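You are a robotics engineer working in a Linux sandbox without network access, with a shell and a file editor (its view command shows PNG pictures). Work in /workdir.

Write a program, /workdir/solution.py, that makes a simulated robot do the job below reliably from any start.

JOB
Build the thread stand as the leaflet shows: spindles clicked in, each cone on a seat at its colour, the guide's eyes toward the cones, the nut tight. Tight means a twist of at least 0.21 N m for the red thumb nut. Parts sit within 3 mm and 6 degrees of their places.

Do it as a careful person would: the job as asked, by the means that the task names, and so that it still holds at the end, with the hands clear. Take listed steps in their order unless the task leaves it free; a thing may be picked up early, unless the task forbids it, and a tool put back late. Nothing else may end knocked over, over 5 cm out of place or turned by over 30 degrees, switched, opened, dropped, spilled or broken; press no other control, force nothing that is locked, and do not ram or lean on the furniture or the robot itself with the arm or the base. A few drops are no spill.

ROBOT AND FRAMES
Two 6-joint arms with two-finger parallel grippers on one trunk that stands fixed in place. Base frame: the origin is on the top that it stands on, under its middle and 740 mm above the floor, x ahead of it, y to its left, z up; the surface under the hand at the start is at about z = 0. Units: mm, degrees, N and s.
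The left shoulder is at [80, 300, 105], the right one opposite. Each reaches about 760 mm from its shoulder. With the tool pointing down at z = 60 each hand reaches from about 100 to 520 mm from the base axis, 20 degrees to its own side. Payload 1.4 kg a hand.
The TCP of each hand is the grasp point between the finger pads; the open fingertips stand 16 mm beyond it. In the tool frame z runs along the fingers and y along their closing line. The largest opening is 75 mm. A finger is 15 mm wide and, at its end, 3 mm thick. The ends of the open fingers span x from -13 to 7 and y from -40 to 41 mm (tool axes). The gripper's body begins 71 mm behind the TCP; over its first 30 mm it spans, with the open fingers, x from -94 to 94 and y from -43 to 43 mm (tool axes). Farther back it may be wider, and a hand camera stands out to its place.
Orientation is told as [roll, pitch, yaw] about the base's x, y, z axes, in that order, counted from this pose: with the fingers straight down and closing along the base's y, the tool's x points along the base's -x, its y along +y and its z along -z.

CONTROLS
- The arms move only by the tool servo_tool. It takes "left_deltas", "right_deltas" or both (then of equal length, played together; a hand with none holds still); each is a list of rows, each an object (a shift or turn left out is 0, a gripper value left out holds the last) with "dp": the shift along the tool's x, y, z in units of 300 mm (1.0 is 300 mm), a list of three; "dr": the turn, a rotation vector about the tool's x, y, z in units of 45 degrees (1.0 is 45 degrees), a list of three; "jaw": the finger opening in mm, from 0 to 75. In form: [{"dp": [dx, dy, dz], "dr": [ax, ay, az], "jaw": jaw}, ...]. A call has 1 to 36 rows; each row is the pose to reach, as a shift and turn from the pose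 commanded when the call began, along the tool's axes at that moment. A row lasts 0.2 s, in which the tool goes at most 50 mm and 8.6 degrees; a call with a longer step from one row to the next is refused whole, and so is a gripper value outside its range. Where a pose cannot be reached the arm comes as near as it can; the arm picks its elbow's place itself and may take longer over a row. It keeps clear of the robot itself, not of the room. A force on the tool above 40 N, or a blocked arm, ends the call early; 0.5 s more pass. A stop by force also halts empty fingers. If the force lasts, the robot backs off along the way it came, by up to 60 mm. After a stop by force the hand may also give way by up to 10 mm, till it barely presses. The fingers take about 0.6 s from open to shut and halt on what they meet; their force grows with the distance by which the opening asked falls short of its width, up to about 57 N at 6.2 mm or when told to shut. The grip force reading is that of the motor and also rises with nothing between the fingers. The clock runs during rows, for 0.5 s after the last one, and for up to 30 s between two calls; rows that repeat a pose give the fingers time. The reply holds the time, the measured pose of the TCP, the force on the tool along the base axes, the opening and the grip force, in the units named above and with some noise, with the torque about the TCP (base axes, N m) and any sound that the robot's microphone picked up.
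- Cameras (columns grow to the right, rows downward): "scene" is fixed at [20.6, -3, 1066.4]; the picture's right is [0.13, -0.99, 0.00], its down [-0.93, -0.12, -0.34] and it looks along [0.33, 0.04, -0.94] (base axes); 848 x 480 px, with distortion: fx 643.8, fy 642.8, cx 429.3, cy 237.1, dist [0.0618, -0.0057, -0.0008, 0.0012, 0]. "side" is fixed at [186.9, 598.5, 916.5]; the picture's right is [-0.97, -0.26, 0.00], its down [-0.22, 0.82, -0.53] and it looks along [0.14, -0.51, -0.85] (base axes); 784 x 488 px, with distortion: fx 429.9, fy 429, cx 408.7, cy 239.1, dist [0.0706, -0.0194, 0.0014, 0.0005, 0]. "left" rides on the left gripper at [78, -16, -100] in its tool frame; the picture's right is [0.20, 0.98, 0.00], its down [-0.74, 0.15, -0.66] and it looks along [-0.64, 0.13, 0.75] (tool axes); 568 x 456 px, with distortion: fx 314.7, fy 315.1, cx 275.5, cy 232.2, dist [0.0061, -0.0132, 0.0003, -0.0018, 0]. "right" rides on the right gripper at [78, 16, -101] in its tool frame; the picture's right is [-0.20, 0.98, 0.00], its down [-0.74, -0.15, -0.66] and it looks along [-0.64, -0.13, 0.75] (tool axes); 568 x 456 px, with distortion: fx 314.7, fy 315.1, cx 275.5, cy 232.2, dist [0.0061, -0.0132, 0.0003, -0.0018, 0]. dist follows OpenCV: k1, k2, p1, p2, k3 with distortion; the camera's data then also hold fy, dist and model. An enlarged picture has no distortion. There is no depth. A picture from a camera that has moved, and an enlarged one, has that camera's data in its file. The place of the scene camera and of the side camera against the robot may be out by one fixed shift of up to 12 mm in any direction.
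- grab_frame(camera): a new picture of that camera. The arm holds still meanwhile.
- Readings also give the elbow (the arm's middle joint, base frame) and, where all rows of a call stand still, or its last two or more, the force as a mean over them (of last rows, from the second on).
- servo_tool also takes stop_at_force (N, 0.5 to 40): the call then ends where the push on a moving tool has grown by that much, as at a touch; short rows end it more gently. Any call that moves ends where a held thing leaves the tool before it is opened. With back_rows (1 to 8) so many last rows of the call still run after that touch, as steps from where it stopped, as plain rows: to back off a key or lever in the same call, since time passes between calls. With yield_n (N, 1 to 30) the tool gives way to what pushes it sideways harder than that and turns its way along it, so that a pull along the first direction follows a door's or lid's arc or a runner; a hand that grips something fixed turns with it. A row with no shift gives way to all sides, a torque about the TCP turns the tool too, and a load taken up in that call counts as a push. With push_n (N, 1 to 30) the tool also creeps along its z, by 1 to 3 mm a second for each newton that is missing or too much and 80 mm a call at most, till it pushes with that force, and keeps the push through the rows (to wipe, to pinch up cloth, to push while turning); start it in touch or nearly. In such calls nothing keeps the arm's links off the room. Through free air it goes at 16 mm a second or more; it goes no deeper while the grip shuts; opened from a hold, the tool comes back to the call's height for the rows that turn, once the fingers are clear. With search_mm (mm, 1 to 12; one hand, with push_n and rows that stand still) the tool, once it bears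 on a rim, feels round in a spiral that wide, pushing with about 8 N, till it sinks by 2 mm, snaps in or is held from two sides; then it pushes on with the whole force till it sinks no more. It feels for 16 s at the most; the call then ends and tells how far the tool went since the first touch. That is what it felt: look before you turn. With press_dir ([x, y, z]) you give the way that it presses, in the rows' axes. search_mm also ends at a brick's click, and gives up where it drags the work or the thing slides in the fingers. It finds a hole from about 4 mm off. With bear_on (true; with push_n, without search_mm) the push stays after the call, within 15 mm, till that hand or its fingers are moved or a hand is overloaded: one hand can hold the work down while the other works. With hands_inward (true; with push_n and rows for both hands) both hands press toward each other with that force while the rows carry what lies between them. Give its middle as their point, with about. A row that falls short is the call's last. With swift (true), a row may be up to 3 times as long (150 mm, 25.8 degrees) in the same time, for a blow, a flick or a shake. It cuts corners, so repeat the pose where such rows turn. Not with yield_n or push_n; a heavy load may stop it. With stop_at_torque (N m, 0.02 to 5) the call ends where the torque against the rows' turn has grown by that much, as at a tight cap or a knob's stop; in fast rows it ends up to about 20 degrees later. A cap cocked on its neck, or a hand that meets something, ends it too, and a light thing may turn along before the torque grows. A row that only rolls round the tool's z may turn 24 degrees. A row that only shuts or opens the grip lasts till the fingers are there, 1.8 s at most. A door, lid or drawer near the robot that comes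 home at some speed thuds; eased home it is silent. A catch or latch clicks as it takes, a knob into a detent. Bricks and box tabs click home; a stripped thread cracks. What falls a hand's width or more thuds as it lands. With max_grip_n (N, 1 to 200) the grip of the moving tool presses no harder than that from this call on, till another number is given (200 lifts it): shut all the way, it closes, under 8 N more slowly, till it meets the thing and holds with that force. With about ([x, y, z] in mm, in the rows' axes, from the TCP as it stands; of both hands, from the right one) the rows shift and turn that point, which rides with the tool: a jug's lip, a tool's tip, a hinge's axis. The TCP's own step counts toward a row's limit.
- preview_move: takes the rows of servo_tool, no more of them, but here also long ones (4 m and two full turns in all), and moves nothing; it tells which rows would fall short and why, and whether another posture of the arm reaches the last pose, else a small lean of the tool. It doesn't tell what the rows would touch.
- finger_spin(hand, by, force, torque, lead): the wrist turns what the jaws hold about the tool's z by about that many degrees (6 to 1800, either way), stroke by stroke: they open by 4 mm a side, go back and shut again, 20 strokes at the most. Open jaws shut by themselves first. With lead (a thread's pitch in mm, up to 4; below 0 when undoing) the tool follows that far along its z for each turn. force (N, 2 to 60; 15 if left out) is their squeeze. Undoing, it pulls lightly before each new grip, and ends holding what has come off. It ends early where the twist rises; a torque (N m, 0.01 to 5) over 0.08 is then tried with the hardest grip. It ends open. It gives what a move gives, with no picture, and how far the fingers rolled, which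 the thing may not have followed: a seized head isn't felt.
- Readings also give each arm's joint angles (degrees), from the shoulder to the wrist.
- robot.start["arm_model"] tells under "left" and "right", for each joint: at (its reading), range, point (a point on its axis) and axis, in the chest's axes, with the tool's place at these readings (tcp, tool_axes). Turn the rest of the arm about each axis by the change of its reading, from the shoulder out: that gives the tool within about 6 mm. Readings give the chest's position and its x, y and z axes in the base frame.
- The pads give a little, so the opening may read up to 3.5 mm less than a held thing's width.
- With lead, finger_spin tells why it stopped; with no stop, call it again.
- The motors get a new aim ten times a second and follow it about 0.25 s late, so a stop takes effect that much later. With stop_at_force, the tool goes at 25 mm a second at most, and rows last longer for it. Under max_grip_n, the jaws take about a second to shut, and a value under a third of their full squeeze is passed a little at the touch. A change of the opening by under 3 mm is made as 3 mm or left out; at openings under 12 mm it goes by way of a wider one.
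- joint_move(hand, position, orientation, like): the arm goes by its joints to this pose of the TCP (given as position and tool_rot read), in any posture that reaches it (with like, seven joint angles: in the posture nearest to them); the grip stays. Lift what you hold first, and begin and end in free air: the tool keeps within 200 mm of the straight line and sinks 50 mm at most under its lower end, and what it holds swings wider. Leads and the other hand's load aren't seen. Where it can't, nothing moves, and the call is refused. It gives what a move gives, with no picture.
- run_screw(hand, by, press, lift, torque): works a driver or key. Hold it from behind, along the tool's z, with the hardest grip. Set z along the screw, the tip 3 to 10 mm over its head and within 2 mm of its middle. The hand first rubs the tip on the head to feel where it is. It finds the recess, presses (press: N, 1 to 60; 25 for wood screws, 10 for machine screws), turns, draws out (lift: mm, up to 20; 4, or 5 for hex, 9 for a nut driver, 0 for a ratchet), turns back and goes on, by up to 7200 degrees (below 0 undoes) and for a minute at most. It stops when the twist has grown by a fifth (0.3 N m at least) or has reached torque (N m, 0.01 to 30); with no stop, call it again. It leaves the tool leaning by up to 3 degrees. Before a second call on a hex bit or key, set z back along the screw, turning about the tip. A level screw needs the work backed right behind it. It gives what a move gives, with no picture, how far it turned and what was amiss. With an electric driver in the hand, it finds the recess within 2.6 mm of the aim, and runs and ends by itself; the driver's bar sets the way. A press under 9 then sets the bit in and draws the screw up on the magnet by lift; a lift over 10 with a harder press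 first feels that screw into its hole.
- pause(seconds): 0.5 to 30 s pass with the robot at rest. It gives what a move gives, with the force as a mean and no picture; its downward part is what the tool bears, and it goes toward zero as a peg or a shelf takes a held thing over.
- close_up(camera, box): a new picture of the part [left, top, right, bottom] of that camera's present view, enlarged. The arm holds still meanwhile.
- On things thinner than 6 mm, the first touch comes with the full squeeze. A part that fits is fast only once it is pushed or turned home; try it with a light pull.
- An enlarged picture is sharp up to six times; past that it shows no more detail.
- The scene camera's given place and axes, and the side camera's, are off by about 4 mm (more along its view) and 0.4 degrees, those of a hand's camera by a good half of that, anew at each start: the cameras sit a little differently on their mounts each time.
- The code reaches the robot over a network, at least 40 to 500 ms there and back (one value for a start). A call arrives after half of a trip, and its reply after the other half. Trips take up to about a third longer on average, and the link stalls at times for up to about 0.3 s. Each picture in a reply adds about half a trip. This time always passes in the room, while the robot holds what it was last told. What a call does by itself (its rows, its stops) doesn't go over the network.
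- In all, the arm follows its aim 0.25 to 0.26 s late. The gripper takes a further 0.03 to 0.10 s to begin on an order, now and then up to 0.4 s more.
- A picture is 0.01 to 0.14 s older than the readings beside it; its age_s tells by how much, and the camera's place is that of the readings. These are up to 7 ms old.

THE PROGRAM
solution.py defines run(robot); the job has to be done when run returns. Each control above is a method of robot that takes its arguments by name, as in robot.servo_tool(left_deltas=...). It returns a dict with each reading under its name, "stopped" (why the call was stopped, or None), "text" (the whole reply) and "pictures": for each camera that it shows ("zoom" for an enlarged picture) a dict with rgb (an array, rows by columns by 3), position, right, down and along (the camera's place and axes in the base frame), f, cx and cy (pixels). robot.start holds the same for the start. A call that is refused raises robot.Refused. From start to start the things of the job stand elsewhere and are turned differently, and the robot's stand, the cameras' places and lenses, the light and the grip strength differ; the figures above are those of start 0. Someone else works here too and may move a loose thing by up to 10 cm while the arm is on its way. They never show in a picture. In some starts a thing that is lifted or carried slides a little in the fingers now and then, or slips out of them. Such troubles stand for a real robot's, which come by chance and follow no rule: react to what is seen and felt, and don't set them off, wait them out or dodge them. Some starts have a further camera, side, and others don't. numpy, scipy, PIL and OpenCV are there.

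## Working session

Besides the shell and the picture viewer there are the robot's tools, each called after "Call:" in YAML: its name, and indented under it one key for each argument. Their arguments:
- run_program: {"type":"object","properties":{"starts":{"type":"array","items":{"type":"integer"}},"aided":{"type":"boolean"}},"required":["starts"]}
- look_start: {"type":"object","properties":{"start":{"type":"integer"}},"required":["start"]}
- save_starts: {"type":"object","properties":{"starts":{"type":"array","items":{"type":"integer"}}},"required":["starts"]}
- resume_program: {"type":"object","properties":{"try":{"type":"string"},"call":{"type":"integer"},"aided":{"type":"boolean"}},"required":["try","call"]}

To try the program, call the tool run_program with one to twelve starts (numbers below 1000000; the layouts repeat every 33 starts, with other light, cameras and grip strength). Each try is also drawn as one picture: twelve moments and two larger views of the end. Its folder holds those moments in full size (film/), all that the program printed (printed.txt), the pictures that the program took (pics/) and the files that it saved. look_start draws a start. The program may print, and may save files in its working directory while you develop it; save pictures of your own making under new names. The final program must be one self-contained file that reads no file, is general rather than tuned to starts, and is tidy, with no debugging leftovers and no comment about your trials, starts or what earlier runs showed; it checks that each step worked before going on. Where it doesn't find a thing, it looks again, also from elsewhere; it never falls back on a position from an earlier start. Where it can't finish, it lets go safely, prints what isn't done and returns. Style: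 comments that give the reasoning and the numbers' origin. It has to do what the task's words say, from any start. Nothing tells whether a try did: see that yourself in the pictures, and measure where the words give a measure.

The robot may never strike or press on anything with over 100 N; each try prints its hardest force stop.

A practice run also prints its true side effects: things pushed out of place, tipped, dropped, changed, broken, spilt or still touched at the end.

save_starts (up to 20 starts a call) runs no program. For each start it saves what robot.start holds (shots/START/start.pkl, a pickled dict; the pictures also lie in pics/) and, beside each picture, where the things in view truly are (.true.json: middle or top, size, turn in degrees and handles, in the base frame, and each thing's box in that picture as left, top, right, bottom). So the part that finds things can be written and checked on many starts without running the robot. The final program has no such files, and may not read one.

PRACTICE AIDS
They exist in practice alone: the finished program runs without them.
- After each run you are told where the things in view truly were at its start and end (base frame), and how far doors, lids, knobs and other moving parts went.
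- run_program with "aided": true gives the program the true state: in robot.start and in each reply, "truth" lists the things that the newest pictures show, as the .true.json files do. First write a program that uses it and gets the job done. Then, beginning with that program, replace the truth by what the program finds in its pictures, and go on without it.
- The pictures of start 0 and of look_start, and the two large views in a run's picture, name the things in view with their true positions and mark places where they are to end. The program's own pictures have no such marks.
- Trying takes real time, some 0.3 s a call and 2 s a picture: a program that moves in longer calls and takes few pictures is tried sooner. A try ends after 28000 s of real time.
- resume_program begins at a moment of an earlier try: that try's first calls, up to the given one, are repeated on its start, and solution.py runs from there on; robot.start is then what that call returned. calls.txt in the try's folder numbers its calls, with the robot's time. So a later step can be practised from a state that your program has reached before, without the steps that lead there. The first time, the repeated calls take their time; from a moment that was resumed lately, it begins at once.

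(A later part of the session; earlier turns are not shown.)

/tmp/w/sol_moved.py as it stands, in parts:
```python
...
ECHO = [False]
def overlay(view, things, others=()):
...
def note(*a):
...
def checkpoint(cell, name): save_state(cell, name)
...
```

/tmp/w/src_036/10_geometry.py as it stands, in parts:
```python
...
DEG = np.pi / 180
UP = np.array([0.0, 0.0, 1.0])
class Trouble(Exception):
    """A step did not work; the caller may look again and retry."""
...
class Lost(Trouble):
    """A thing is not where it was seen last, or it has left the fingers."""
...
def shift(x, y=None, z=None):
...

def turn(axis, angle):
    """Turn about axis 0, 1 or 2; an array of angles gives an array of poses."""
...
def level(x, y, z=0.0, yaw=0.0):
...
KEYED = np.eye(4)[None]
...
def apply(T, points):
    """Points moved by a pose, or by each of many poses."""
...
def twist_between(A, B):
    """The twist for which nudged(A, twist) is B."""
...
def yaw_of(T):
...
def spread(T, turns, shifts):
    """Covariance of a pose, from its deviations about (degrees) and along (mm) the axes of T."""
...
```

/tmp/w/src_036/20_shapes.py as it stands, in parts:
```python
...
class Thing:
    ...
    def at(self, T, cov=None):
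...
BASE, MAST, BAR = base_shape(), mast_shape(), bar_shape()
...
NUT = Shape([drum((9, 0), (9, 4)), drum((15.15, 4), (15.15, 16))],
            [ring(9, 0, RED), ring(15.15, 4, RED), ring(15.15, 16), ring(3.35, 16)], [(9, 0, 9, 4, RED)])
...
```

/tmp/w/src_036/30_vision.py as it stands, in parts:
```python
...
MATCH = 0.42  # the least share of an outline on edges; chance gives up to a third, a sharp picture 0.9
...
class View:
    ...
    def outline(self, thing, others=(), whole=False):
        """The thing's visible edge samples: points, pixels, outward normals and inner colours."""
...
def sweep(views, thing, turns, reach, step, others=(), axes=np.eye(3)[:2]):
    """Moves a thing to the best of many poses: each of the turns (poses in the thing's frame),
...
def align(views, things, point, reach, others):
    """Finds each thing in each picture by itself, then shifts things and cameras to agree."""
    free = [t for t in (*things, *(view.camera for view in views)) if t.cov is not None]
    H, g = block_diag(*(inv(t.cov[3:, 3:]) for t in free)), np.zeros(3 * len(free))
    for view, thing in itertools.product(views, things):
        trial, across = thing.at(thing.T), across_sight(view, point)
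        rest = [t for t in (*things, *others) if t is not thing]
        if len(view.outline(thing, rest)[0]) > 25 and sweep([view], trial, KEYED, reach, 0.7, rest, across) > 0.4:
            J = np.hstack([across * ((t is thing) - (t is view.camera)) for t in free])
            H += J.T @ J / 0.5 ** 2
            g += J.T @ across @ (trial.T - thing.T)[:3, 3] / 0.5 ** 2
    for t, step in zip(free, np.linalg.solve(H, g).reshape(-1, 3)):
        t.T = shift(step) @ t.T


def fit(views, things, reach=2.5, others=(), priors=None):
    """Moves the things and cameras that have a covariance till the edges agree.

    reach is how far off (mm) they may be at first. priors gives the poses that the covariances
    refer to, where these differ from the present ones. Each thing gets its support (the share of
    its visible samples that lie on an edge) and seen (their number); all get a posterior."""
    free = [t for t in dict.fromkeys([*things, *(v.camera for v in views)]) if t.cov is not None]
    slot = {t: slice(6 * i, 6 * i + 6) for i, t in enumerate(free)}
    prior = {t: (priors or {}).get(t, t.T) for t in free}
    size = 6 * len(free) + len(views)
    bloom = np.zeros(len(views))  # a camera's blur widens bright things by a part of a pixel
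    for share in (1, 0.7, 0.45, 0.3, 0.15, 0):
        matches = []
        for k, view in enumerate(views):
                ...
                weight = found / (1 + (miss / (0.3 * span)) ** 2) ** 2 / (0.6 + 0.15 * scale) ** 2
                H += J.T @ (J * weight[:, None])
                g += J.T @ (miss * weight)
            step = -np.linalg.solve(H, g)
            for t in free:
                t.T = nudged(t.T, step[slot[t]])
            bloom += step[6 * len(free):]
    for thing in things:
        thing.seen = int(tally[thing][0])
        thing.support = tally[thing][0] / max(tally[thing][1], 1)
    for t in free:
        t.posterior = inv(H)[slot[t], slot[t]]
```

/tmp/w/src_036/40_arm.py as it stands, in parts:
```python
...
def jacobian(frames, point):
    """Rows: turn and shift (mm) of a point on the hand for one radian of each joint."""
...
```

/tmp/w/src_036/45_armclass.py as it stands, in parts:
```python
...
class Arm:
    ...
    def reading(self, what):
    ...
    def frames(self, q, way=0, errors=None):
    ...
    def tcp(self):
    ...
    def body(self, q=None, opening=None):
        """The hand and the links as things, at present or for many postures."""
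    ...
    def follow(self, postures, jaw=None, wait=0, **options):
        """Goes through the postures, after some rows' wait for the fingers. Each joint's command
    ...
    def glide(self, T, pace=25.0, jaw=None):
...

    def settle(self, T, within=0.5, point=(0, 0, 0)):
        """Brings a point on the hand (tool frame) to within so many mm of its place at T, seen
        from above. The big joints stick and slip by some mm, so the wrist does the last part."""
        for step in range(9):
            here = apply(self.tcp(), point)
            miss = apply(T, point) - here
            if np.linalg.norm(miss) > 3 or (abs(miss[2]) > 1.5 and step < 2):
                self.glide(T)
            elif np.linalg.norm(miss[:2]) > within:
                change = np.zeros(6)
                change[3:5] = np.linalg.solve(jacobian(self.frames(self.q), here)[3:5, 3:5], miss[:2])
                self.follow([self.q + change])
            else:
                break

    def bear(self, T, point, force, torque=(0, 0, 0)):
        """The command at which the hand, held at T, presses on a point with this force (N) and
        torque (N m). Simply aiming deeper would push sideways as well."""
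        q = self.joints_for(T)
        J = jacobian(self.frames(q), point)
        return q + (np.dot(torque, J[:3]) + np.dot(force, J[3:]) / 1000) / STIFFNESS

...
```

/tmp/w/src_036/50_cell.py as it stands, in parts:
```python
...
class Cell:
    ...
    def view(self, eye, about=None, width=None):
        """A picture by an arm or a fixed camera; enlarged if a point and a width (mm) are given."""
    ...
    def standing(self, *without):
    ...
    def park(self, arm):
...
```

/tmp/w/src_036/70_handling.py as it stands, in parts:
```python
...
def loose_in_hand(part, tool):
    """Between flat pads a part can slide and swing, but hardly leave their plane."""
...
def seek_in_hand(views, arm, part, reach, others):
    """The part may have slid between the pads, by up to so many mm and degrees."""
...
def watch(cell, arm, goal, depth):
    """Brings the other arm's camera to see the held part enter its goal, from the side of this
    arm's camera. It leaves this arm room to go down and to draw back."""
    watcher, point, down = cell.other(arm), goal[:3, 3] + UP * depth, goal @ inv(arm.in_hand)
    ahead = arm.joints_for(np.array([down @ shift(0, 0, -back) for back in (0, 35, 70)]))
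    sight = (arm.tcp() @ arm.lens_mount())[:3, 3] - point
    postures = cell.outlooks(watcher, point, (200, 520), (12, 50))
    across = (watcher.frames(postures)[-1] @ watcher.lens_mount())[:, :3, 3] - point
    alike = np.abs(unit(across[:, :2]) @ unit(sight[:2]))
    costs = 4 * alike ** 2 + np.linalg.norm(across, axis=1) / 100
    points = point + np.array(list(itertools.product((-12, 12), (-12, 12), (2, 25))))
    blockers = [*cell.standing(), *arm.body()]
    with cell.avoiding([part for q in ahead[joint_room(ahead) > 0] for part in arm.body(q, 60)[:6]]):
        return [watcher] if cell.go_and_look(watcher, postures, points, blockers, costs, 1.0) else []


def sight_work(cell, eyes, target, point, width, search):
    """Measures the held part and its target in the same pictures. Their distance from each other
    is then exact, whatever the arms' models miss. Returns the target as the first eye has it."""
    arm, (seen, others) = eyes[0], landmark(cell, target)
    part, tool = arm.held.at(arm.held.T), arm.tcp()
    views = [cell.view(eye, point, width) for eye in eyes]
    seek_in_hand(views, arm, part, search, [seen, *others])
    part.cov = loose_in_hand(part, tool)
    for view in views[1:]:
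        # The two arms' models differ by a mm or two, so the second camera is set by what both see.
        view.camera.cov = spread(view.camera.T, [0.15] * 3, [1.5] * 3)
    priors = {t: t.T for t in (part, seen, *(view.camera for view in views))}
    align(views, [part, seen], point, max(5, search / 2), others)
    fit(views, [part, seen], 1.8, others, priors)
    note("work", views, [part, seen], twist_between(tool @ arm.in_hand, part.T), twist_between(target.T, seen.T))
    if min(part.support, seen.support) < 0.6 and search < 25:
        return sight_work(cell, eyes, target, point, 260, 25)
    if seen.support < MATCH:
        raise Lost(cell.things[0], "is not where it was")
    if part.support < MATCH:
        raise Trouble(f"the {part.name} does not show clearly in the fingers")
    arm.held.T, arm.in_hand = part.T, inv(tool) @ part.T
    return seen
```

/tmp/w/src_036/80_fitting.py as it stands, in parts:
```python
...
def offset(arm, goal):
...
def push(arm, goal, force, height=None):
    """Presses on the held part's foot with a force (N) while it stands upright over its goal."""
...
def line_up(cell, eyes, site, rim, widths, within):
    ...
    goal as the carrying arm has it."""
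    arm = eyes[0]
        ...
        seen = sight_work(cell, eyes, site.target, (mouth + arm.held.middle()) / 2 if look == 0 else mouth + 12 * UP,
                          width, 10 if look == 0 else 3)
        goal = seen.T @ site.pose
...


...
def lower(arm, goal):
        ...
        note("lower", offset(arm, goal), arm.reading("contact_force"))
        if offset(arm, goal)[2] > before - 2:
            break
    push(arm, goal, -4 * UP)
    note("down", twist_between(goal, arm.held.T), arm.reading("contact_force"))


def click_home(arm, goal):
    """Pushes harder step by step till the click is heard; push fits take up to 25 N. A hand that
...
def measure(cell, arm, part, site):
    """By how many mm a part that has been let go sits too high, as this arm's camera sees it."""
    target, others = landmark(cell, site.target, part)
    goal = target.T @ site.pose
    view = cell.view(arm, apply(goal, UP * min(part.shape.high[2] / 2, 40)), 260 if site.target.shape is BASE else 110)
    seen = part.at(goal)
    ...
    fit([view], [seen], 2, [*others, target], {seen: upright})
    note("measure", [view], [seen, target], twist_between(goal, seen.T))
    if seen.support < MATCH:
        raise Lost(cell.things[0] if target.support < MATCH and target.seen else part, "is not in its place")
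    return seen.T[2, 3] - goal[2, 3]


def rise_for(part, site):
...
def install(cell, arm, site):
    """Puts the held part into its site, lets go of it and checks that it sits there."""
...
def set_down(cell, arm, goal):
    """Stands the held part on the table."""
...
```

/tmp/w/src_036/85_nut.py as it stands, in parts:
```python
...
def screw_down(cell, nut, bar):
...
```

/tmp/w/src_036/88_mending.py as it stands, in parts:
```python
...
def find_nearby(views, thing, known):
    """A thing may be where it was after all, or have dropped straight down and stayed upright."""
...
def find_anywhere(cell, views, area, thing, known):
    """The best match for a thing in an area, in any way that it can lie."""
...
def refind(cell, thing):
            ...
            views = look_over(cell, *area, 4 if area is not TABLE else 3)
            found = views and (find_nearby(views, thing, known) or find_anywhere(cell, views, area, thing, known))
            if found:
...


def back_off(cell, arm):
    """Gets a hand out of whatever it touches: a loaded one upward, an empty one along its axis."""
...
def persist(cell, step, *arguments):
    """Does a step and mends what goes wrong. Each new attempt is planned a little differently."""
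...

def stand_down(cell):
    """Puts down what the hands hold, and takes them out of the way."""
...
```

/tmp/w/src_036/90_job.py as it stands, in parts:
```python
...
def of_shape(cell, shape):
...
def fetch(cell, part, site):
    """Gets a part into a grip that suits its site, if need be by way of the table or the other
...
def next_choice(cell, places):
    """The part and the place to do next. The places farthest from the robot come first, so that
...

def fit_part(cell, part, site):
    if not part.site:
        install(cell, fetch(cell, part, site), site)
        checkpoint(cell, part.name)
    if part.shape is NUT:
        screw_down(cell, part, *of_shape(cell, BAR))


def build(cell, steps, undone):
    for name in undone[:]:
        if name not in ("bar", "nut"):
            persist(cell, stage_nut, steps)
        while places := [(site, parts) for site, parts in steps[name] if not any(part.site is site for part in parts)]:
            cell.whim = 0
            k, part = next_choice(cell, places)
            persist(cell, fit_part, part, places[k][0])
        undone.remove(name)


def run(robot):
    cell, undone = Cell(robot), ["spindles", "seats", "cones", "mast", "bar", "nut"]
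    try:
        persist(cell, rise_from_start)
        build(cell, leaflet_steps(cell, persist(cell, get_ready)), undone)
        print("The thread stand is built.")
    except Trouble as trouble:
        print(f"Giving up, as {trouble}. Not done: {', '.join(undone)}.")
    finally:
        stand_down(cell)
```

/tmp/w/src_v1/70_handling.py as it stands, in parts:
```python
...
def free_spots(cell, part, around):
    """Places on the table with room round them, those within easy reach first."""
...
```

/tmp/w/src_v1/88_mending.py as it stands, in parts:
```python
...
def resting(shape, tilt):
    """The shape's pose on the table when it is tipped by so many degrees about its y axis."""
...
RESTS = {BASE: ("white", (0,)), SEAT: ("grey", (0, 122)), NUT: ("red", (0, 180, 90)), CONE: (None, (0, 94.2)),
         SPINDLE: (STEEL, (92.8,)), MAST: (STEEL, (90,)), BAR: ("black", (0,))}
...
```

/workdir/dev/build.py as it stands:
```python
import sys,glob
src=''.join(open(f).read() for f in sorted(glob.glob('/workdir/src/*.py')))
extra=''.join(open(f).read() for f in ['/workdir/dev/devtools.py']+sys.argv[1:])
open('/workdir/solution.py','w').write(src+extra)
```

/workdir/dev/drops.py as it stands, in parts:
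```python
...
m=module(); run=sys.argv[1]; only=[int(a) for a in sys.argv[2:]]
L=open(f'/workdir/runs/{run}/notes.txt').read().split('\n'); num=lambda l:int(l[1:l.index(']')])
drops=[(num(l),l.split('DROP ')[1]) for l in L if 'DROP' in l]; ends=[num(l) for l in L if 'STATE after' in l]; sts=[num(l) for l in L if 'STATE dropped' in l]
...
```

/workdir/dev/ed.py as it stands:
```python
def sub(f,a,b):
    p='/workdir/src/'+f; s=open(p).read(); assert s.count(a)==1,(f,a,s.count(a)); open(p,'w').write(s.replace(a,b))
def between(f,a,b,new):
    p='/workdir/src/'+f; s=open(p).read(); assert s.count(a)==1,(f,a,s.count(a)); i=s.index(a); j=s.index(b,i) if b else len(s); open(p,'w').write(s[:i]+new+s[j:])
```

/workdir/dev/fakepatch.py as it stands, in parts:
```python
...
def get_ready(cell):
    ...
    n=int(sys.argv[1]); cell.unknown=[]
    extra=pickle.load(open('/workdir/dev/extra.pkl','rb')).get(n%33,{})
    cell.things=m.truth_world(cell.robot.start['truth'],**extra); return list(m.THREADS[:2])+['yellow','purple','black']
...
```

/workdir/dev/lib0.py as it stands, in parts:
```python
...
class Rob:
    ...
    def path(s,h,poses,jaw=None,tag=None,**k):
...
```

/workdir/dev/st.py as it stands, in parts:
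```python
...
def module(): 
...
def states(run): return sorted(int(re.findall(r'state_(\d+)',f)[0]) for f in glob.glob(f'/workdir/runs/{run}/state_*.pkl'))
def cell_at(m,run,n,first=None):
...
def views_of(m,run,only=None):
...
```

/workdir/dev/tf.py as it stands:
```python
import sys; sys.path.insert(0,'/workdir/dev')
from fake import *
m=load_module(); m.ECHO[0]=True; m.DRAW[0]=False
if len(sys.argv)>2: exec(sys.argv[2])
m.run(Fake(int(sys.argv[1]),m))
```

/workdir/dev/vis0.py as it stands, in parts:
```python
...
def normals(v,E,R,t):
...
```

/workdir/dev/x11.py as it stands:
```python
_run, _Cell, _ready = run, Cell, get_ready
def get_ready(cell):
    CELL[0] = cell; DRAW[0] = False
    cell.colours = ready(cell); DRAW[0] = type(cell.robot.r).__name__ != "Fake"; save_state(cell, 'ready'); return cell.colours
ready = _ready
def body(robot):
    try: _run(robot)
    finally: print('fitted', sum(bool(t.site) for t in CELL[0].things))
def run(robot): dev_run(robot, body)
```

```bash
cd /workdir; cat > /tmp/w/e1.py <<'EOF'
import sys; sys.path.insert(0,'/workdir/dev')
from ed import *
between('45_armclass.py','    def settle(self','    def bear(self','''    def settle(self, T, within=0.5, point=(0, 0, 0)):
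        """Brings a point on the hand (tool frame) to within so many mm of its place at T, seen
        from above. The big joints stick and slip by some mm, so the wrist does the last part,
        in those directions in which it has a lever of 100 mm."""
        for step in range(9):
            here = apply(self.tcp(), point)
            miss = apply(T, point) - here
            lever = jacobian(self.frames(self.q), here)[3:5, 3:5]
            change = np.linalg.pinv(lever, 100 / np.linalg.norm(lever, 2)) @ miss[:2]
            rest = np.linalg.norm(miss[:2] - lever @ change)
            if np.linalg.norm(miss) > 3 or (miss[2] < -1.5 and step < 2) or rest > max(within, 0.8):
                self.glide(T)
            elif np.linalg.norm(lever @ change) > within:
                self.follow([self.q + np.r_[0, 0, 0, change, 0]])
            else:
                break

''')
sub('30_vision.py','''        if len(view.outline(thing, rest)[0]) > 25 and sweep([view], trial, KEYED, reach, 0.7, rest, across) > 0.4:
            J = np.hstack([across * ((t is thing) - (t is view.camera)) for t in free])
            H += J.T @ J / 0.5 ** 2
            g += J.T @ across @ (trial.T - thing.T)[:3, 3] / 0.5 ** 2
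''','''        normals = view.outline(thing, rest)[2]
        if len(normals) > 25 and sweep([view], trial, KEYED, reach, 0.7, rest, across) > 0.4:
            # A sweep is good to half a mm, but edges tell nothing of a shift along them.
            weight = 2 * normals.T @ normals / len(normals) / 0.5 ** 2
            J = np.hstack([across * ((t is thing) - (t is view.camera)) for t in free])
            H += J.T @ weight @ J
            g += J.T @ weight @ across @ (trial.T - thing.T)[:3, 3]
''')
sub('30_vision.py','''    refer to, where these differ from the present ones. Each thing gets its support (the share of
    its visible samples that lie on an edge) and seen (their number); all get a posterior."""''',
'''    refer to, where these differ from the present ones. Each thing is told how many of its samples
    are showing, how many of these are seen on an edge, and that share, its support. All that may
    move get a posterior."""''')
sub('30_vision.py','''        thing.seen = int(tally[thing][0])
        thing.support = tally[thing][0] / max(tally[thing][1], 1)
''','''        thing.seen, thing.showing = map(int, tally[thing])
        thing.support = thing.seen / max(thing.showing, 1)
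''')
sub('70_handling.py','''    blockers = [*cell.standing(), *arm.body()]
    with cell''','''    blockers = [*cell.standing(), *arm.body()]
    if arm.held.shape is BAR:
        # Seen from its end, the bar would hide the mast.
        points = point + np.outer((25, -8, -20, -32, -44, -56), UP)
        blockers = [arm.held.at(shift(UP * (depth + 4)) @ goal), *(b for b in blockers if b.shape is not MAST)]
    with cell''')
sub('70_handling.py','''    is then exact, whatever the arms' models miss. Returns the target as the first eye has it."""''',
'''    is then exact, whatever the arms' models miss. The part is sought so many mm round its place in
    the hand; 0 if that has just been measured. Returns the target as the first eye has it."""''')
sub('70_handling.py','''    seek_in_hand(views, arm, part, search, [seen, *others])
    part.cov = loose_in_hand(part, tool)
''','''    if search:
        seek_in_hand(views, arm, part, search, [seen, *others])
    part.cov = loose_in_hand(part, tool) * (1 if search else 0.15)
''')
sub('70_handling.py','''    if seen.support < MATCH:
        raise Lost(cell.things[0], "is not where it was")
    if part.support < MATCH:
        raise Trouble(f"the {part.name} does not show clearly in the fingers")
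''','''    if seen.support < MATCH and seen.showing > 30:
        cell.things[0].lost = True
        raise Lost(target, "is not where it was")
    if min(part.support, seen.support) < MATCH:
        raise Trouble(f"the {part.name} and its place do not show clearly")
''')
sub('80_fitting.py','width, 10 if look == 0 else 3)','width, 10 if look == 0 else 0)')
sub('80_fitting.py','''        if offset(arm, goal)[2] > before - 2:
            break
    push(arm, goal, -4 * UP)
    note("down", twist_between(goal, arm.held.T), arm.reading("contact_force"))
''','''        if offset(arm, goal)[2] > before - 2:
            break
    push(arm, goal, -4 * UP)
    note("down", twist_between(goal, arm.held.T), arm.reading("contact_force"))
    if offset(arm, goal)[2] > 8:
        raise Trouble(f"the {arm.held.name} is stuck on its way down")
''')
between('80_fitting.py','''    goal = target.T @ site.pose
    seen.T = shift(UP * (site.depth / 2 - 1)) @ goal''','''    note("measure"''','''    goal, others = target.T @ site.pose, [*others, target]
    turns = turn(2, np.arange(-10, 11) * DEG) if part.shape is BAR else KEYED
    home, raised = part.at(goal), part.at(goal)
    # What it sits in or on lets it stray sideways by a mm or two only.
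    sweep([view], home, turns, 3, 0.5, others)
    raised.T = level(*goal[:3, 3], yaw_of(home.T))
    sweep([view], raised, [shift(UP * height) for height in np.arange(3, site.depth + 3)], 3, 1, others)
    for seen in (home, raised):
        seen.cov = spread(seen.T, (1.5, 1.5, 3 if part.shape in (MAST, BAR) else 0.01), (1, 1, 3))
        fit([view], [seen], 2, others, {seen: level(*goal[:2, 3], seen.T[2, 3], yaw_of(seen.T))})
    # Long upright edges fit at any height, so the raised pose has to fit clearly better.
    seen = raised if raised.support > home.support + 0.08 else home
    note("hyp", [home, raised], float(raised.T[2, 3] - goal[2, 3]))
''')
sub('88_mending.py','find_nearby(views, thing, known) or find_anywhere(cell, views, area, thing, known))',
 'find_nearby(views, thing, cell.standing(thing))\n                               or find_anywhere(cell, views, area, thing, known))')
between('88_mending.py','def stand_down(cell):',None,'''def put_down(cell, arm):
    """Frees a hand: its part goes to the first free spot that it can reach."""
    for T in itertools.islice(free_spots(cell, arm.held, cell.standing()), 40) if arm.held else ():
        for tilt in RESTS[arm.held.shape]:
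            with contextlib.suppress(Trouble):
                set_down(cell, arm, T @ resting(arm.held.shape, tilt))
            if not arm.held:
                return


def stand_down(cell):
    """Puts down what the hands hold, and takes them out of the way."""
    for arm in cell.arms:
        with contextlib.suppress(Trouble):
            back_off(cell, arm)
        put_down(cell, arm)
    for arm in cell.arms + cell.arms:
        with contextlib.suppress(Trouble):
            cell.park(arm)
''')
between('90_job.py','def fit_part(cell','def run(robot)','''def fit_part(cell, part, site):
    if site.target.shape is MAST and not site.target.site:
        # The mast has come out again and has to go in first.
        for arm in cell.arms:
            put_down(cell, arm)
        return
    if not part.site:
        install(cell, fetch(cell, part, site), site)
        checkpoint(cell, part.name)
    if part.shape is NUT:
        screw_down(cell, part, *of_shape(cell, BAR))


def empty_places(places):
    return [(site, parts) for site, parts in places if not any(part.site is site for part in parts)]


def build(cell, steps, undone):
    """Always goes on with the first step that has an empty place. There are 18 places in all."""
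    step = None
    for _ in range(18 + 6):
        undone[:] = [name for name in steps if empty_places(steps[name])]
        if not undone:
            return
        if undone[0] not in (step, "bar", "nut"):
            persist(cell, stage_nut, steps)
        step, cell.whim = undone[0], 0
        places = empty_places(steps[step])
        k, part = next_choice(cell, places)
        persist(cell, fit_part, part, places[k][0])
    raise Trouble("parts keep coming off")


''')
EOF
python3 /tmp/w/e1.py; grep -n "def level" -A4 src/*.py; grep -n "def yaw_of" -A4 src/*.py; grep -n "def spread" -A6 src/*.py; ls runs | tail -8; grep -n "measure" runs/036_start68/notes.txt | tail -3
```

```text
src/10_geometry.py:65:def level(x, y, z=0.0, yaw=0.0):
src/10_geometry.py-66-    return shift(x, y, z) @ turn(2, yaw)
src/10_geometry.py-67-
src/10_geometry.py-68-
src/10_geometry.py-69-ROUND = turn(2, np.arange(24) * 15 * DEG)
src/10_geometry.py:95:def yaw_of(T):
src/10_geometry.py-96-    return np.arctan2(T[1, 0], T[0, 0])
src/10_geometry.py-97-
src/10_geometry.py-98-
src/10_geometry.py-99-def lean_of(T):
src/10_geometry.py:113:def spread(T, turns, shifts):
src/10_geometry.py-114-    """Covariance of a pose, from its deviations about (degrees) and along (mm) the axes of T."""
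src/10_geometry.py-115-    R = np.kron(np.eye(2), T[:3, :3])
src/10_geometry.py-116-    return R @ np.diag(np.r_[np.multiply(turns, DEG), shifts] ** 2) @ R.T
src/10_geometry.py-117-
src/10_geometry.py-118-
src/10_geometry.py-119-class Solid:
034_start75
035_start55
036_start66
036_start68
036_start70
036_start77
036_start79
036_start88
323:[516] measure <pink cone [ 306.4 -104.5   25.2] lean 0.1 yaw 12.0 sup 0.91/215> <base [374.4 -67.3   0.1] lean 0.1 yaw 12.0 sup 0.95/157> rot[ 0.04 -0.   -0.  ] mm[-2.25 -0.8  -0.06] ov_065.jpg
338:[541] measure <teal cone [ 237.1 -118.    25.6] lean 0.2 yaw 12.1 sup 0.92/217> <base [374.  -67.3   0.5] lean 0.0 yaw 12.1 sup 1.00/65> rot[-0.11 -0.17  0.  ] mm[-0.7   0.87 -0.04] ov_069.jpg
353:[583] measure <mast [367.  -31.4   9.6] lean 0.9 yaw 13.7 sup 0.54/95> <base [375.4 -67.9   0.2] lean 0.0 yaw 12.0 sup 0.93/37> rot[ 0.26 -0.86  1.73] mm[-0.09 -2.65  2.86] ov_074.jpg
```

```bash
cd /workdir; cat > /tmp/w/m1.py <<'EOF'
import sys; sys.path.insert(0,'/workdir/dev')
from st import *
import time
m=module(); m.ECHO[0]=False; DEG=m.DEG; np.set_printoptions(precision=1,suppress=True)
for run in sys.argv[1:]:
    P={}
    for l in open(f'/workdir/runs/{run}/notes.txt'):
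        if '] measure <' in l: P[int(l[1:l.index(']')])]=(l.split('<')[1].split(' [')[0],np.array([float(x) for x in l.split(' [')[1].split(']')[0].split()]),float(l.split('mm[')[1].split(']')[0].split()[2]))
    V=views_of(m,run,set(P)); out=[]; t0=time.time()
    for n,(name,p,old) in P.items():
        c=cell_at(m,run,min(s for s in states(run) if s>=n))
        part=min([t for t in c.things if t.name==name],key=lambda t:np.linalg.norm(t.T[:2,3]-p[:2]))
        c.view=lambda *a: V[n]
        try: h=m.measure(c,None,part,part.site)
        except m.Trouble as x: h=np.nan
        hyp=[l for l in m.LINES if ' hyp ' in l][-1]; s=re.findall(r'sup ([\d.]+)',hyp)
        out.append(f"{name.split()[-1][:4]}@{n} {old:.1f}>{h:.1f} ({s[0]},{s[1]}@{float(hyp.split()[-1]):.0f})")
    print(run,f'{(time.time()-t0)/len(P):.1f}s',' | '.join(out),flush=True)
EOF
(python3 /tmp/w/m1.py 036_start68 036_start88 036_start70 > /tmp/w/m1a.txt 2>&1 &) ; python3 /tmp/w/m1.py 036_start66 036_start77 036_start79; sleep 20; cat /tmp/w/m1a.txt
```

```text
036_start66 0.5s spin@134 0.0>0.1 (0.94,0.95@0) | spin@178 0.2>0.2 (0.94,0.94@0) | spin@222 -0.5>-0.4 (0.94,0.94@-0) | spin@257 -0.3>-0.2 (0.97,0.97@0) | spin@287 0.1>0.1 (0.97,0.75@2) | seat@310 -0.3>-0.3 (0.90,0.91@-0) | seat@336 -0.5>-0.5 (0.85,0.36@56) | seat@359 -0.2>-0.2 (0.94,0.94@-0) | seat@382 -0.7>-0.6 (0.93,0.91@-1) | seat@409 -0.5>-0.4 (0.79,0.79@-0) | cone@434 -0.6>-0.6 (0.96,0.96@-1) | cone@458 -0.8>-0.7 (0.92,0.92@-1) | cone@481 0.1>0.1 (0.91,0.91@0) | cone@502 -0.2>-0.1 (0.95,0.95@-0) | cone@529 0.4>0.4 (0.96,0.97@0) | mast@565 -0.5>0.6 (0.74,0.64@3) | bar@616 0.0>0.0 (0.78,0.77@0)
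036_start77 0.5s spin@126 0.4>0.4 (0.87,0.87@1) | spin@173 0.2>0.1 (0.92,0.93@1) | spin@208 0.6>0.6 (0.88,0.88@1) | spin@245 0.0>0.2 (0.90,0.90@1) | spin@273 0.3>0.3 (0.91,0.91@1) | seat@297 0.0>0.0 (0.81,0.81@0) | seat@319 -0.4>-0.4 (0.88,0.88@-0) | seat@340 -0.3>-0.2 (0.83,0.83@-0) | seat@362 -0.3>-0.3 (0.82,0.82@-0) | seat@385 -0.6>-0.5 (0.79,0.79@-0) | cone@414 -0.2>-0.2 (0.87,0.64@2) | cone@442 -0.0>0.0 (0.94,0.94@0) | cone@465 -0.5>-0.4 (0.94,0.63@0) | cone@486 -0.3>-0.3 (0.96,0.96@-0) | cone@515 0.4>0.4 (0.99,0.99@0) | mast@563 -1.5>-0.7 (0.82,0.65@3) | bar@735 -0.1>-0.2 (0.70,0.67@11)
036_start79 0.6s spin@128 -0.1>-0.2 (0.92,0.92@0) | spin@164 -0.3>-0.2 (0.93,0.93@1) | spin@202 0.4>0.4 (0.95,0.96@1) | spin@231 -0.3>-0.3 (0.94,0.94@0) | spin@277 -0.2>-0.0 (0.92,0.92@0) | seat@299 -0.2>-0.2 (0.88,0.89@-0) | seat@325 -0.3>-0.3 (0.91,0.92@-0) | seat@348 -0.3>-0.3 (0.93,0.93@-0) | seat@368 -0.1>-0.0 (0.86,0.85@0) | seat@391 -0.3>-0.3 (0.88,0.89@-0) | cone@423 -0.6>-0.5 (0.83,0.42@2) | cone@448 -0.5>-0.5 (0.88,0.87@-0) | cone@474 -0.5>-0.5 (0.92,0.92@-0) | cone@498 -0.3>-0.3 (0.92,0.92@-0) | cone@521 -0.3>-0.3 (0.94,0.94@-0) | mast@553 -0.5>-0.5 (0.85,0.85@2) | bar@619 0.3>0.3 (0.84,0.84@0)
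036_start68 0.5s spin@132 0.5>0.4 (0.90,0.90@1) | spin@169 -0.1>-0.2 (0.91,0.92@0) | spin@205 0.4>0.4 (0.93,0.94@0) | spin@231 0.2>0.0 (0.87,0.87@1) | spin@270 0.1>0.0 (0.92,0.91@0) | seat@323 -0.5>-0.5 (0.93,0.93@-0) | seat@345 -0.5>-0.4 (0.83,0.81@-0) | seat@368 -0.4>-0.4 (0.85,0.85@-0) | seat@393 -0.4>-0.4 (0.88,0.88@-0) | seat@415 -0.3>-0.3 (0.89,0.90@-0) | cone@441 -0.7>-0.7 (0.93,0.93@-1) | cone@466 -0.7>-0.6 (0.84,0.42@1) | cone@491 -0.4>-0.4 (0.96,0.96@-0) | cone@516 -0.1>-0.0 (0.91,0.90@-0) | cone@541 -0.0>-0.0 (0.92,0.91@-0) | mast@583 2.9>33.5 (0.49,0.79@33)
036_start88 0.6s spin@123 -0.5>-0.4 (0.88,0.88@1) | spin@154 -0.6>-0.4 (0.90,0.86@0) | spin@189 0.3>0.3 (0.93,0.92@0) | spin@217 -0.2>-0.1 (0.88,0.89@0) | spin@254 0.1>0.2 (0.90,0.90@1) | seat@275 0.0>0.1 (0.89,0.89@0) | seat@295 -0.1>-0.1 (0.81,0.80@0) | seat@315 -0.2>-0.2 (0.80,0.80@-0) | seat@336 -0.4>-0.4 (0.84,0.84@-0) | seat@364 0.0>-0.0 (0.92,0.92@0) | cone@390 -1.1>-1.1 (0.93,0.64@-0) | cone@411 -0.3>-0.3 (0.95,0.95@-0) | cone@434 -0.9>-0.9 (0.96,0.79@-1) | cone@457 -1.1>-1.1 (0.94,0.95@-1) | cone@482 -0.6>-0.6 (0.95,0.95@-1) | mast@511 14.4>-0.8 (0.86,0.66@3) | mast@545 -0.1>-0.1 (0.88,0.89@-0) | bar@616 -0.0>-0.0 (0.91,0.90@-0)
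036_start70 0.5s spin@124 0.1>0.4 (0.83,0.87@1) | spin@152 -0.1>-0.5 (0.85,0.84@0) | spin@188 -0.1>-0.1 (0.92,0.69@3) | spin@220 0.2>0.1 (0.80,0.81@1) | spin@265 -0.6>-0.5 (0.84,0.83@0) | seat@291 -0.3>-0.2 (0.86,0.88@-0) | seat@311 -0.3>-0.3 (0.80,0.79@-0) | seat@340 -0.5>-0.5 (0.71,0.72@-0) | seat@366 -0.5>-0.4 (0.81,0.81@-0) | seat@388 4.8>21.3 (0.53,0.63@21) | seat@415 -0.3>-0.3 (0.89,0.89@-0) | cone@442 -1.2>-1.1 (0.91,0.91@-1) | cone@466 -0.1>-0.0 (0.97,0.90@-0) | cone@487 -0.9>-0.9 (0.96,0.96@-1) | cone@512 -0.0>-0.0 (0.93,0.93@-0) | cone@538 -0.1>-0.1 (0.94,0.94@-0) | mast@575 -1.2>-1.2 (0.84,0.63@3) | bar@753 -0.9>-0.9 (0.84,0.53@10)
```

```bash
cd /workdir; grep -nE "^\[(37[0-9]|38[0-9]|39[0-9]|40[0-9]|41[0-5])\]" runs/036_start70/notes.txt | cut -c1-230
```

```text
231:[370] inspect <seat [ 152.1 -258.1    0. ] lean 0.0 yaw 0.0 sup 0.89/131> rot[-0.    0.01 -0.  ] mm[ 0.   -0.01 -0.02] rot[ 0.05  0.24 -0.  ] mm[-1.56  0.54  1.32] 132 ov_045.jpg
232:[371] at grip rot[-0.33  0.02  0.04] mm[-0.04  0.4  -0.18]
233:[372] shut 23.90 25.4 rot[-0.06  0.16 -0.06] mm[-0.57  1.22 -0.72]
234:[373] lifted 23.90 [-0.5  0.  -1.6]
235:[376] work <seat [356.1   4.1 113. ] lean 0.5 yaw 178.6 sup 0.83/101> <base [376.7 -68.    0.5] lean 0.2 yaw -91.1 sup 0.88/246> rot[-0.22  0.09  0.06] mm[-0.65  0.03 -0.57] rot[ 0.02 -0.2  -0.07] mm[ 0.49 -0.29  0.52] ov_046.
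236:[378] lined up rot[-0.1   0.07  0.06] mm[ 0.03  0.21 -0.58]
237:[379] enter [-0.1  -0.38 -9.25] [2.2 3.2 1.2]
238:[380] lower [-0.26 -0.26 53.73] [ 0.3 -0.9  2.1]
239:[381] lower [-0.96  0.66 32.19] [ 0.6 -0.1  2.2]
240:[382] lower [-0.33  0.86 11.12] [-0.8  1.3  1.4]
241:[383] lower [-0.38  0.23  0.06] [0.3 1.1 1.7]
242:[384] down rot[0.17 0.13 0.04] mm[-1.25  0.35 -1.41] [-1.1 -2.   3.8]
243:[388] measure <seat [357.3   3.2  26.3] lean 2.0 yaw -91.1 sup 0.61/72> <base [376.7 -67.9   0.5] lean 0.1 yaw -91.1 sup 0.92/267> rot[-0.25 -1.84 -0.  ] mm[ 1.27 -1.3   4.78] ov_047.jpg
244:[388] TROUBLE the seat sits 5 mm too high Traceback (most recent call last):
254:[390] PLAN seat 4.54 [('left', 25, 10)]
255:[395] inspect <seat [353.2   4.3  22.9] lean 0.1 yaw -91.0 sup 0.71/89> rot[-0.02 -0.11  0.11] mm[-2.34 -0.36 -2.87] rot[0.04 0.51 0.06] mm[-0.17  0.13  1.95] 255 ov_048.jpg
256:[397] inspect <seat [353.3   4.4  22.6] lean 0.1 yaw -91.0 sup 0.75/93> rot[0.05 0.06 0.  ] mm[ 0.1   0.04 -0.34] rot[ 0.08  0.41 -0.02] mm[-0.55 -0.33  0.95] 236 ov_049.jpg
257:[398] at grip rot[-0.21 -0.22  0.14] mm[0.64 0.63 1.14]
258:[399] shut 24.30 25.0 rot[-0.16 -0.06 -0.11] mm[ 1.26  0.61 -1.81]
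259:[400] lifted 24.30 [-4.6  3.9 -2.7]
260:[402] work <seat [360.7   2.1 116.1] lean 0.6 yaw -121.0 sup 0.94/108> <base [376.2 -67.2   0.4] lean 0.2 yaw -91.0 sup 0.94/410> rot[-0.05 -0.3  -0.02] mm[ 2.72 -1.69 -2.36] rot[0.18 0.15 0.08] mm[-0.03  0.51  0.37] ov_050.jp
261:[405] lined up rot[-0.05 -0.1   0.05] mm[-0.25 -0.72 -0.06]
262:[406] enter [ -0.51  -0.78 -13.02] [ 2.6 -3.8  2.5]
263:[407] lower [ 0.22  0.12 47.65] [ 2.4 -3.7  1.3]
264:[408] lower [ 1.05  0.01 28.7 ] [ 2.7 -2.1  1.1]
265:[409] lower [1.11 0.05 7.3 ] [ 1.6 -1.1  1.1]
266:[410] lower [ 0.74 -0.55  2.03] [-0.1  0.2  1.1]
267:[411] down rot[-0.07  0.01  0.03] mm[ 0.39 -0.17 -0.6 ] [-1.9  2.1  1.5]
268:[415] measure <seat [355.6   4.6  22.2] lean 0.0 yaw -91.0 sup 0.89/109> <base [376.7 -68.1   1.5] lean 0.1 yaw -91.0 sup 0.97/344> rot[ 0.   -0.16 -0.  ] mm[-0.46  0.41 -0.34] ov_051.jpg
269:[415] STATE seat clock 926
270:[415] PLAN black cone 0.08 [('right', 40, 25)]
```

View /workdir/runs/036_start70/ov_047.jpg

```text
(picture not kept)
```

```bash
cd /workdir; grep -n "def note" -A45 dev/devtools.py | head -90; grep -n "^SEAT" -B2 -A6 src/20_shapes.py
```

```text
38:def note(*a):
39-    out = []; views = things = None
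40-    for x in a:
41-        if isinstance(x, list) and x and isinstance(x[0], View): views = x
42-        elif isinstance(x, list) and x and isinstance(x[0], Thing):
43-            things = x; out += [f'<{t.name} {t.T[:3, 3].round(1)} lean {lean_of(t.T) / DEG:.1f} yaw {yaw_of(t.T) / DEG:.1f} sup {getattr(t, "support", -1):.2f}/{getattr(t, "seen", -1)}>' for t in x]
44-        elif isinstance(x, np.ndarray) and x.shape == (6,) and np.abs(x[:3]).max() < 0.5: out.append(f'rot{(x[:3] / DEG).round(2)} mm{x[3:].round(2)}')
45-        elif isinstance(x, (float, np.floating)): out.append(f'{x:.2f}')
46-        else: out.append(x)
47-    if views and things and DRAW[0]:
48-        NOTE_N[0] += 1; os.makedirs('ov', exist_ok=True)
49-        ims = [overlay(v, things, [t for t in CELL[0].things if all(np.abs(t.T - u.T).max() > 8 or t.shape is not u.shape for u in things)] if CELL[0] else ()) for v in views]; H = max(i.shape[0] for i in ims)
50-        name = f'ov_{NOTE_N[0]:03d}.jpg'
51-        cv2.imwrite(name, np.hstack([np.pad(i, ((0, H - i.shape[0]), (0, 2), (0, 0))) for i in ims]), [1, 85]); out.append(name)
52-    say(*out)
53-CELL = [None]
54-def truth_things(start):
55-    return start.get('truth', [])
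56-def dev_run(robot, body):
57-    global SPY
58-    SPY = Spy(robot); t0 = time.time(); c0 = time.process_time()
59-    try: body(SPY)
60-    except Exception:
61-        say(traceback.format_exc()); print(traceback.format_exc()[-900:])
62-    finally:
63-        start = dict(robot.start)
64-        pickle.dump(dict(start=start, log=SPY.log), open('log.pkl', 'wb'))
65-        open('notes.txt', 'w').write('\n'.join(LINES) + '\n')
66-        print(f'calls {SPY.n} clock {SPY.clock:.0f} real {time.time() - t0:.0f} cpu {time.process_time() - c0:.0f}')
178-                [ring(5, 1.2), ring(8.9, PIN), ring(8.4, 14.6), ring(5, 93.5), ring(2.5, 96)],
179-                [(4.95, 16, 4.95, 92, ANY), (4.95, 2, 4.95, 11, ANY)])
180:SEAT = Shape([drum((27, 0), (27, 4)), drum((13, 4), (11.75, 28), (8.5, 34))],
181-             [ring(27, 0), ring(27, 4), ring(8.5, 34), ring(5.5, 34, DARK)], [(13, 6, 11.75, 28, ANY)])
182-CONE = Shape([drum((25.4, 0), (25, 6)), drum((24.4, 6), (19, 88)), drum((12.5, 88), (11.5, 100))],
183-             [ring(25.4, 0), ring(24.4, 6), ring(19, 88), ring(12.5, 88), ring(11.5, 100), ring(8.9, 100, DARK)],
184-             [(24.3, 8, 19.15, 86, ANY), (12.4, 89, 11.6, 99, ANY)])
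185-NUT = Shape([drum((9, 0), (9, 4)), drum((15.15, 4), (15.15, 16))],
186-            [ring(9, 0, RED), ring(15.15, 4, RED), ring(15.15, 16), ring(3.35, 16)], [(9, 0, 9, 4, RED)])
```

```bash
cd /workdir; cat > /tmp/w/m2.py <<'EOF'
import sys; sys.path.insert(0,'/workdir/dev')
from st import *
m=module(); m.ECHO[0]=False; DEG=m.DEG; np.set_printoptions(precision=1,suppress=True)
run='036_start70'; n=388; V=views_of(m,run,{n}); c=cell_at(m,run,415)
part=min([t for t in c.things if t.name=='seat'],key=lambda t:np.linalg.norm(t.T[:2,3]-(356,4)))
c.view=lambda *a: V[n]
keep=[]; on=m.note
def note(*a):
    if a[0]=='hyp': keep.extend(a[1])
    on(*a)
m.note=note
print(m.measure(c,None,part,part.site)); print(m.LINES[-2:])
v=V[n]; oth=[t for t in c.things if t is not part]
ims=[cv2.resize(im[70:230,190:370],None,fx=3,fy=3,interpolation=cv2.INTER_CUBIC) for im in [m.overlay(v,[],oth)]+[m.overlay(v,[k],oth) for k in keep]]
cv2.imwrite('dev/m1.png',np.hstack(ims))
EOF
python3 /tmp/w/m2.py
```

```text
21.336015473095163
['[0] hyp <seat [356.9   3.5  24.8] lean 1.6 yaw -91.1 sup 0.53/63> <seat [357.4   1.8  42.8] lean 1.9 yaw -91.1 sup 0.63/76> 21.34', '[0] measure <seat [357.4   1.8  42.8] lean 1.9 yaw -91.1 sup 0.63/76> <base [376.7 -67.9   0.5] lean 0.1 yaw -91.1 sup 0.92/267> rot[1.9 0.5 0. ] mm[ 1.4 -2.7 21.3]']
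```

View /workdir/dev/m1.png

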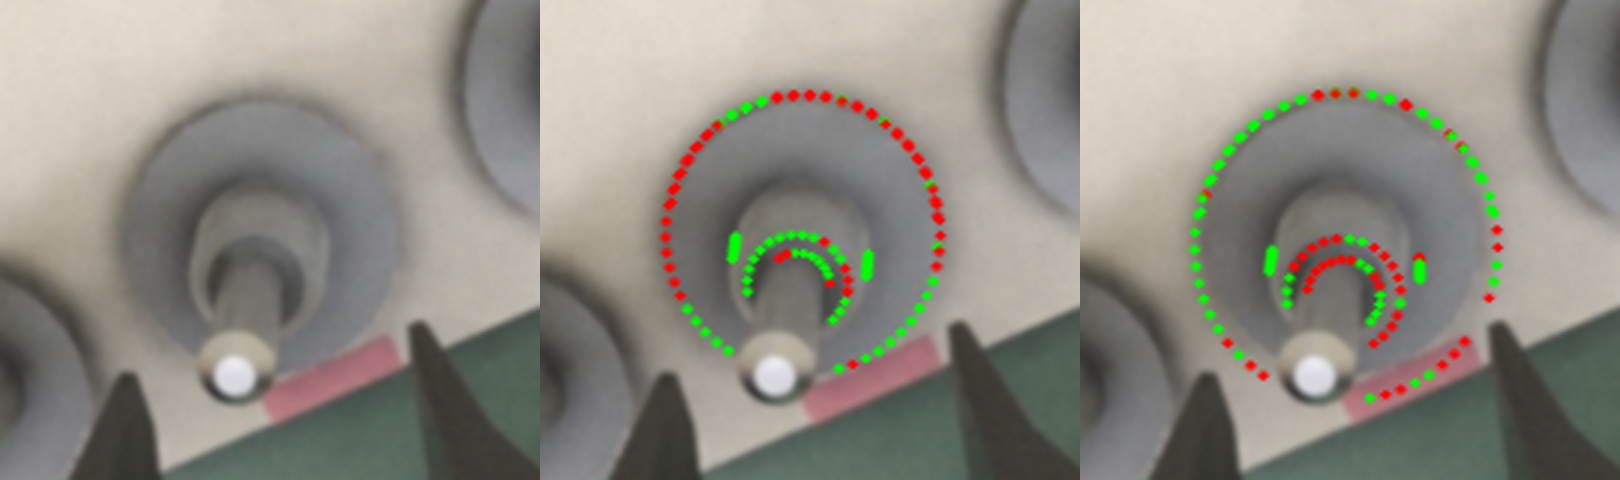

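```bash
cd /workdir; cat > /tmp/w/e2.py <<'EOF'
import sys; sys.path.insert(0,'/workdir/dev')
from ed import *
sub('80_fitting.py','''3 if part.shape in (MAST, BAR) else 0.01), (1, 1, 3))''','''3 if part.shape in (MAST, BAR) else 0.01), (1, 1, 1))''')
sub('80_fitting.py','''    # Long upright edges fit at any height, so the raised pose has to fit clearly better.
    seen = raised if raised.support > home.support + 0.08 else home
''','''    # Long upright edges fit at any height, and a shadow may pass for a nearer rim. So the raised
    # pose has to fit well, and clearly better.
    seen = raised if raised.support > max(home.support + 0.08, 0.66) else home
''')
EOF
python3 /tmp/w/e2.py; python3 /tmp/w/m1.py 036_start68 036_start70 | tr '|' '\n' | grep -E "mast|bar|388"
cat > /tmp/w/w1.py <<'EOF'
# replays the line-up sightings offline with the logged pictures
import sys; sys.path.insert(0,'/workdir/dev')
from st import *
for l in open(f'/workdir/runs/036_start68/notes.txt'):
    if l[0]=='[' and 541<=int(l[1:l.index(']')])<=583: print(l[:250].rstrip())
EOF
python3 /tmp/w/w1.py; cat dev/dryall.sh
```

```text
 mast@583 2.9>33.2 (0.49,0.77@33)
 seat@388 4.8>-0.4 (0.83,0.61@23) 
 mast@575 -1.2>-1.0 (0.82,0.64@3) 
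 bar@753 -0.9>-0.9 (0.84,0.54@10)
[541] measure <teal cone [ 237.1 -118.    25.6] lean 0.2 yaw 12.1 sup 0.92/217> <base [374.  -67.3   0.5] lean 0.0 yaw 12.1 sup 1.00/65> rot[-0.11 -0.17  0.  ] mm[-0.7   0.87 -0.04] ov_069.jpg
[541] STATE teal cone clock 1084
[541] PLAN mast 0.91 [('right', 14, 30)]
[545] inspect <mast [ 487.4 -516.2    7. ] lean 0.0 yaw -89.8 sup 0.84/146> rot[0.   0.   0.09] mm[ 0.01  0.   -0.01] rot[0.09 0.1  0.15] mm[-1.31  1.12 -1.08] 146 ov_070.jpg
[547] inspect <mast [ 487.4 -516.2    7. ] lean 0.0 yaw -89.9 sup 0.80/150> rot[ 0.   -0.02 -0.11] mm[-0.02  0.01  0.02] rot[0.14 0.08 0.12] mm[-1.53  1.52 -1.02] 150 ov_071.jpg
[551] at grip rot[ 0.07 -0.25  0.15] mm[ 0.42 -0.68 -0.18]
[552] shut 13.30 53.0 rot[ 0.15 -0.31  0.21] mm[ 0.62 -0.4  -0.08]
[553] lifted 13.30 [-5.4  4.1 -4.7]
[559] work <mast [361.2 -30.4  50.4] lean 0.7 yaw -77.8 sup 0.97/139> <base [374.2 -68.1   0.2] lean 0.0 yaw 11.9 sup 1.00/99> rot[-0.11 -0.17 -0.22] mm[-0.24 -0.08  0.21] rot[-0.04  0.01 -0.05] mm[-0.23 -0.68  0.17] ov_072.jpg
[567] lined up rot[ 0.03 -0.06  0.3 ] mm[-0.33  0.23  1.36]
[569] work <mast [366.  -28.6  40.9] lean 0.6 yaw -77.8 sup 0.86/93> <base [374.3 -67.9   1.2] lean 0.1 yaw 11.9 sup 0.94/76> rot[ 0.09 -0.51 -0.  ] mm[ 0.36  0.15 -4.68] rot[-0.11  0.1  -0.09] mm[-0.23 -0.46  1.1 ] ov_073.jpg
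[576] lined up rot[ 0.07  0.07 -0.21] mm[ 0.16  0.13 -0.09]
[577] enter [-2.62 -3.32 -5.3 ] [3.3 2.1 2.8]
[578] lower [-2.08 -3.6  27.3 ] [ 1.2  1.2 11.2]
[579] down rot[-0.22 -0.18  0.49] mm[-2.34 -3.68 27.46] [-3.5 -2.7  2.4]
[583] measure <mast [367.  -31.4   9.6] lean 0.9 yaw 13.7 sup 0.54/95> <base [375.4 -67.9   0.2] lean 0.0 yaw 12.0 sup 0.93/37> rot[ 0.26 -0.86  1.73] mm[-0.09 -2.65  2.86] ov_074.jpg
#!/bin/bash
# dryall.sh starts...
cd /workdir; python3 dev/build.py dev/xlib.py dev/x11.py; cd /tmp/w
printf '%s\n' "$@" | xargs -P2 -I{} sh -c 'mkdir -p d{}; cd d{}; OMP_NUM_THREADS=1 python3 /workdir/dev/tf.py {} "exec(open(\"/workdir/dev/fakepatch.py\").read())" > dry.txt 2>&1'
for n in "$@"; do echo "$n: $(grep -E '^\[[0-9]+\] (PLAN|strokes)' d$n/dry.txt | sed -E "s/^\[[0-9]+\] PLAN //; s/(teal|pink|yellow|purple|black) cone/c/; s/spindle/sp/; s/seat/se/; s/\('(.)[a-z]*', [0-9]+, ([0-9]+)\)/\1\2/g; s/([0-9]\.[0-9])[0-9]/\1/g; s/[][]//g; s/^[0-9]+ (strokes .)[a-z]* ([0-9.]+) ([0-9.]+).*/\1 \2 \3/" | tr '\n' '|') $(grep -E '^(Trouble|fitted|Giving|calls|[A-Za-z]*Error)' d$n/dry.txt | cut -c1-90 | uniq | tr '\n' ' ')"; done
```

```bash
cd /workdir; time bash dev/dryall.sh 1 3
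```

```text
1: sp 0.7 r10|sp 0.6 r10|sp 0.5 r10|sp 0.5 r10|sp 5.1 r50|se 1.8 r10|se 1.7 r10|se 1.7 r10|se 1.8 r10|se 3.3 r30|c 0.7 l35|c 0.0 l25|c 0.0 l25|c 0.0 l25|c 0.1 l25|mast 0.1 r20|bar 2.4 l25|nut 1.5 l26|strokes l 322.5 412.5|turn bar 6 np.float64(1.0), np.float64(1.2), np.float64(1.3)| fitted 18 calls 718 clock 1084 real 91 cpu 87 
3: sp 0.8 r10|sp 0.9 r20|sp 4.9 r50|sp 0.8 r20|sp 0.7 r20|se 1.8 r10|se 1.7 r10|se 1.7 r10|se 1.7 r10|se 1.9 r10|c 2.7 r55|c 0.1 r25|c 0.2 r25|c 0.3 l35|c 0.0 l25|mast 2.2 r40|bar 3.4 l41|nut 3.0 r38|strokes r 260.0 345.0|turn bar 6 np.float64(1.1), np.float64(1.4), np.float64(1.5)| fitted 18 calls 723 clock 1117 real 74 cpu 71 
real	1m31.782s
user	2m38.353s
sys	0m0.632s
```

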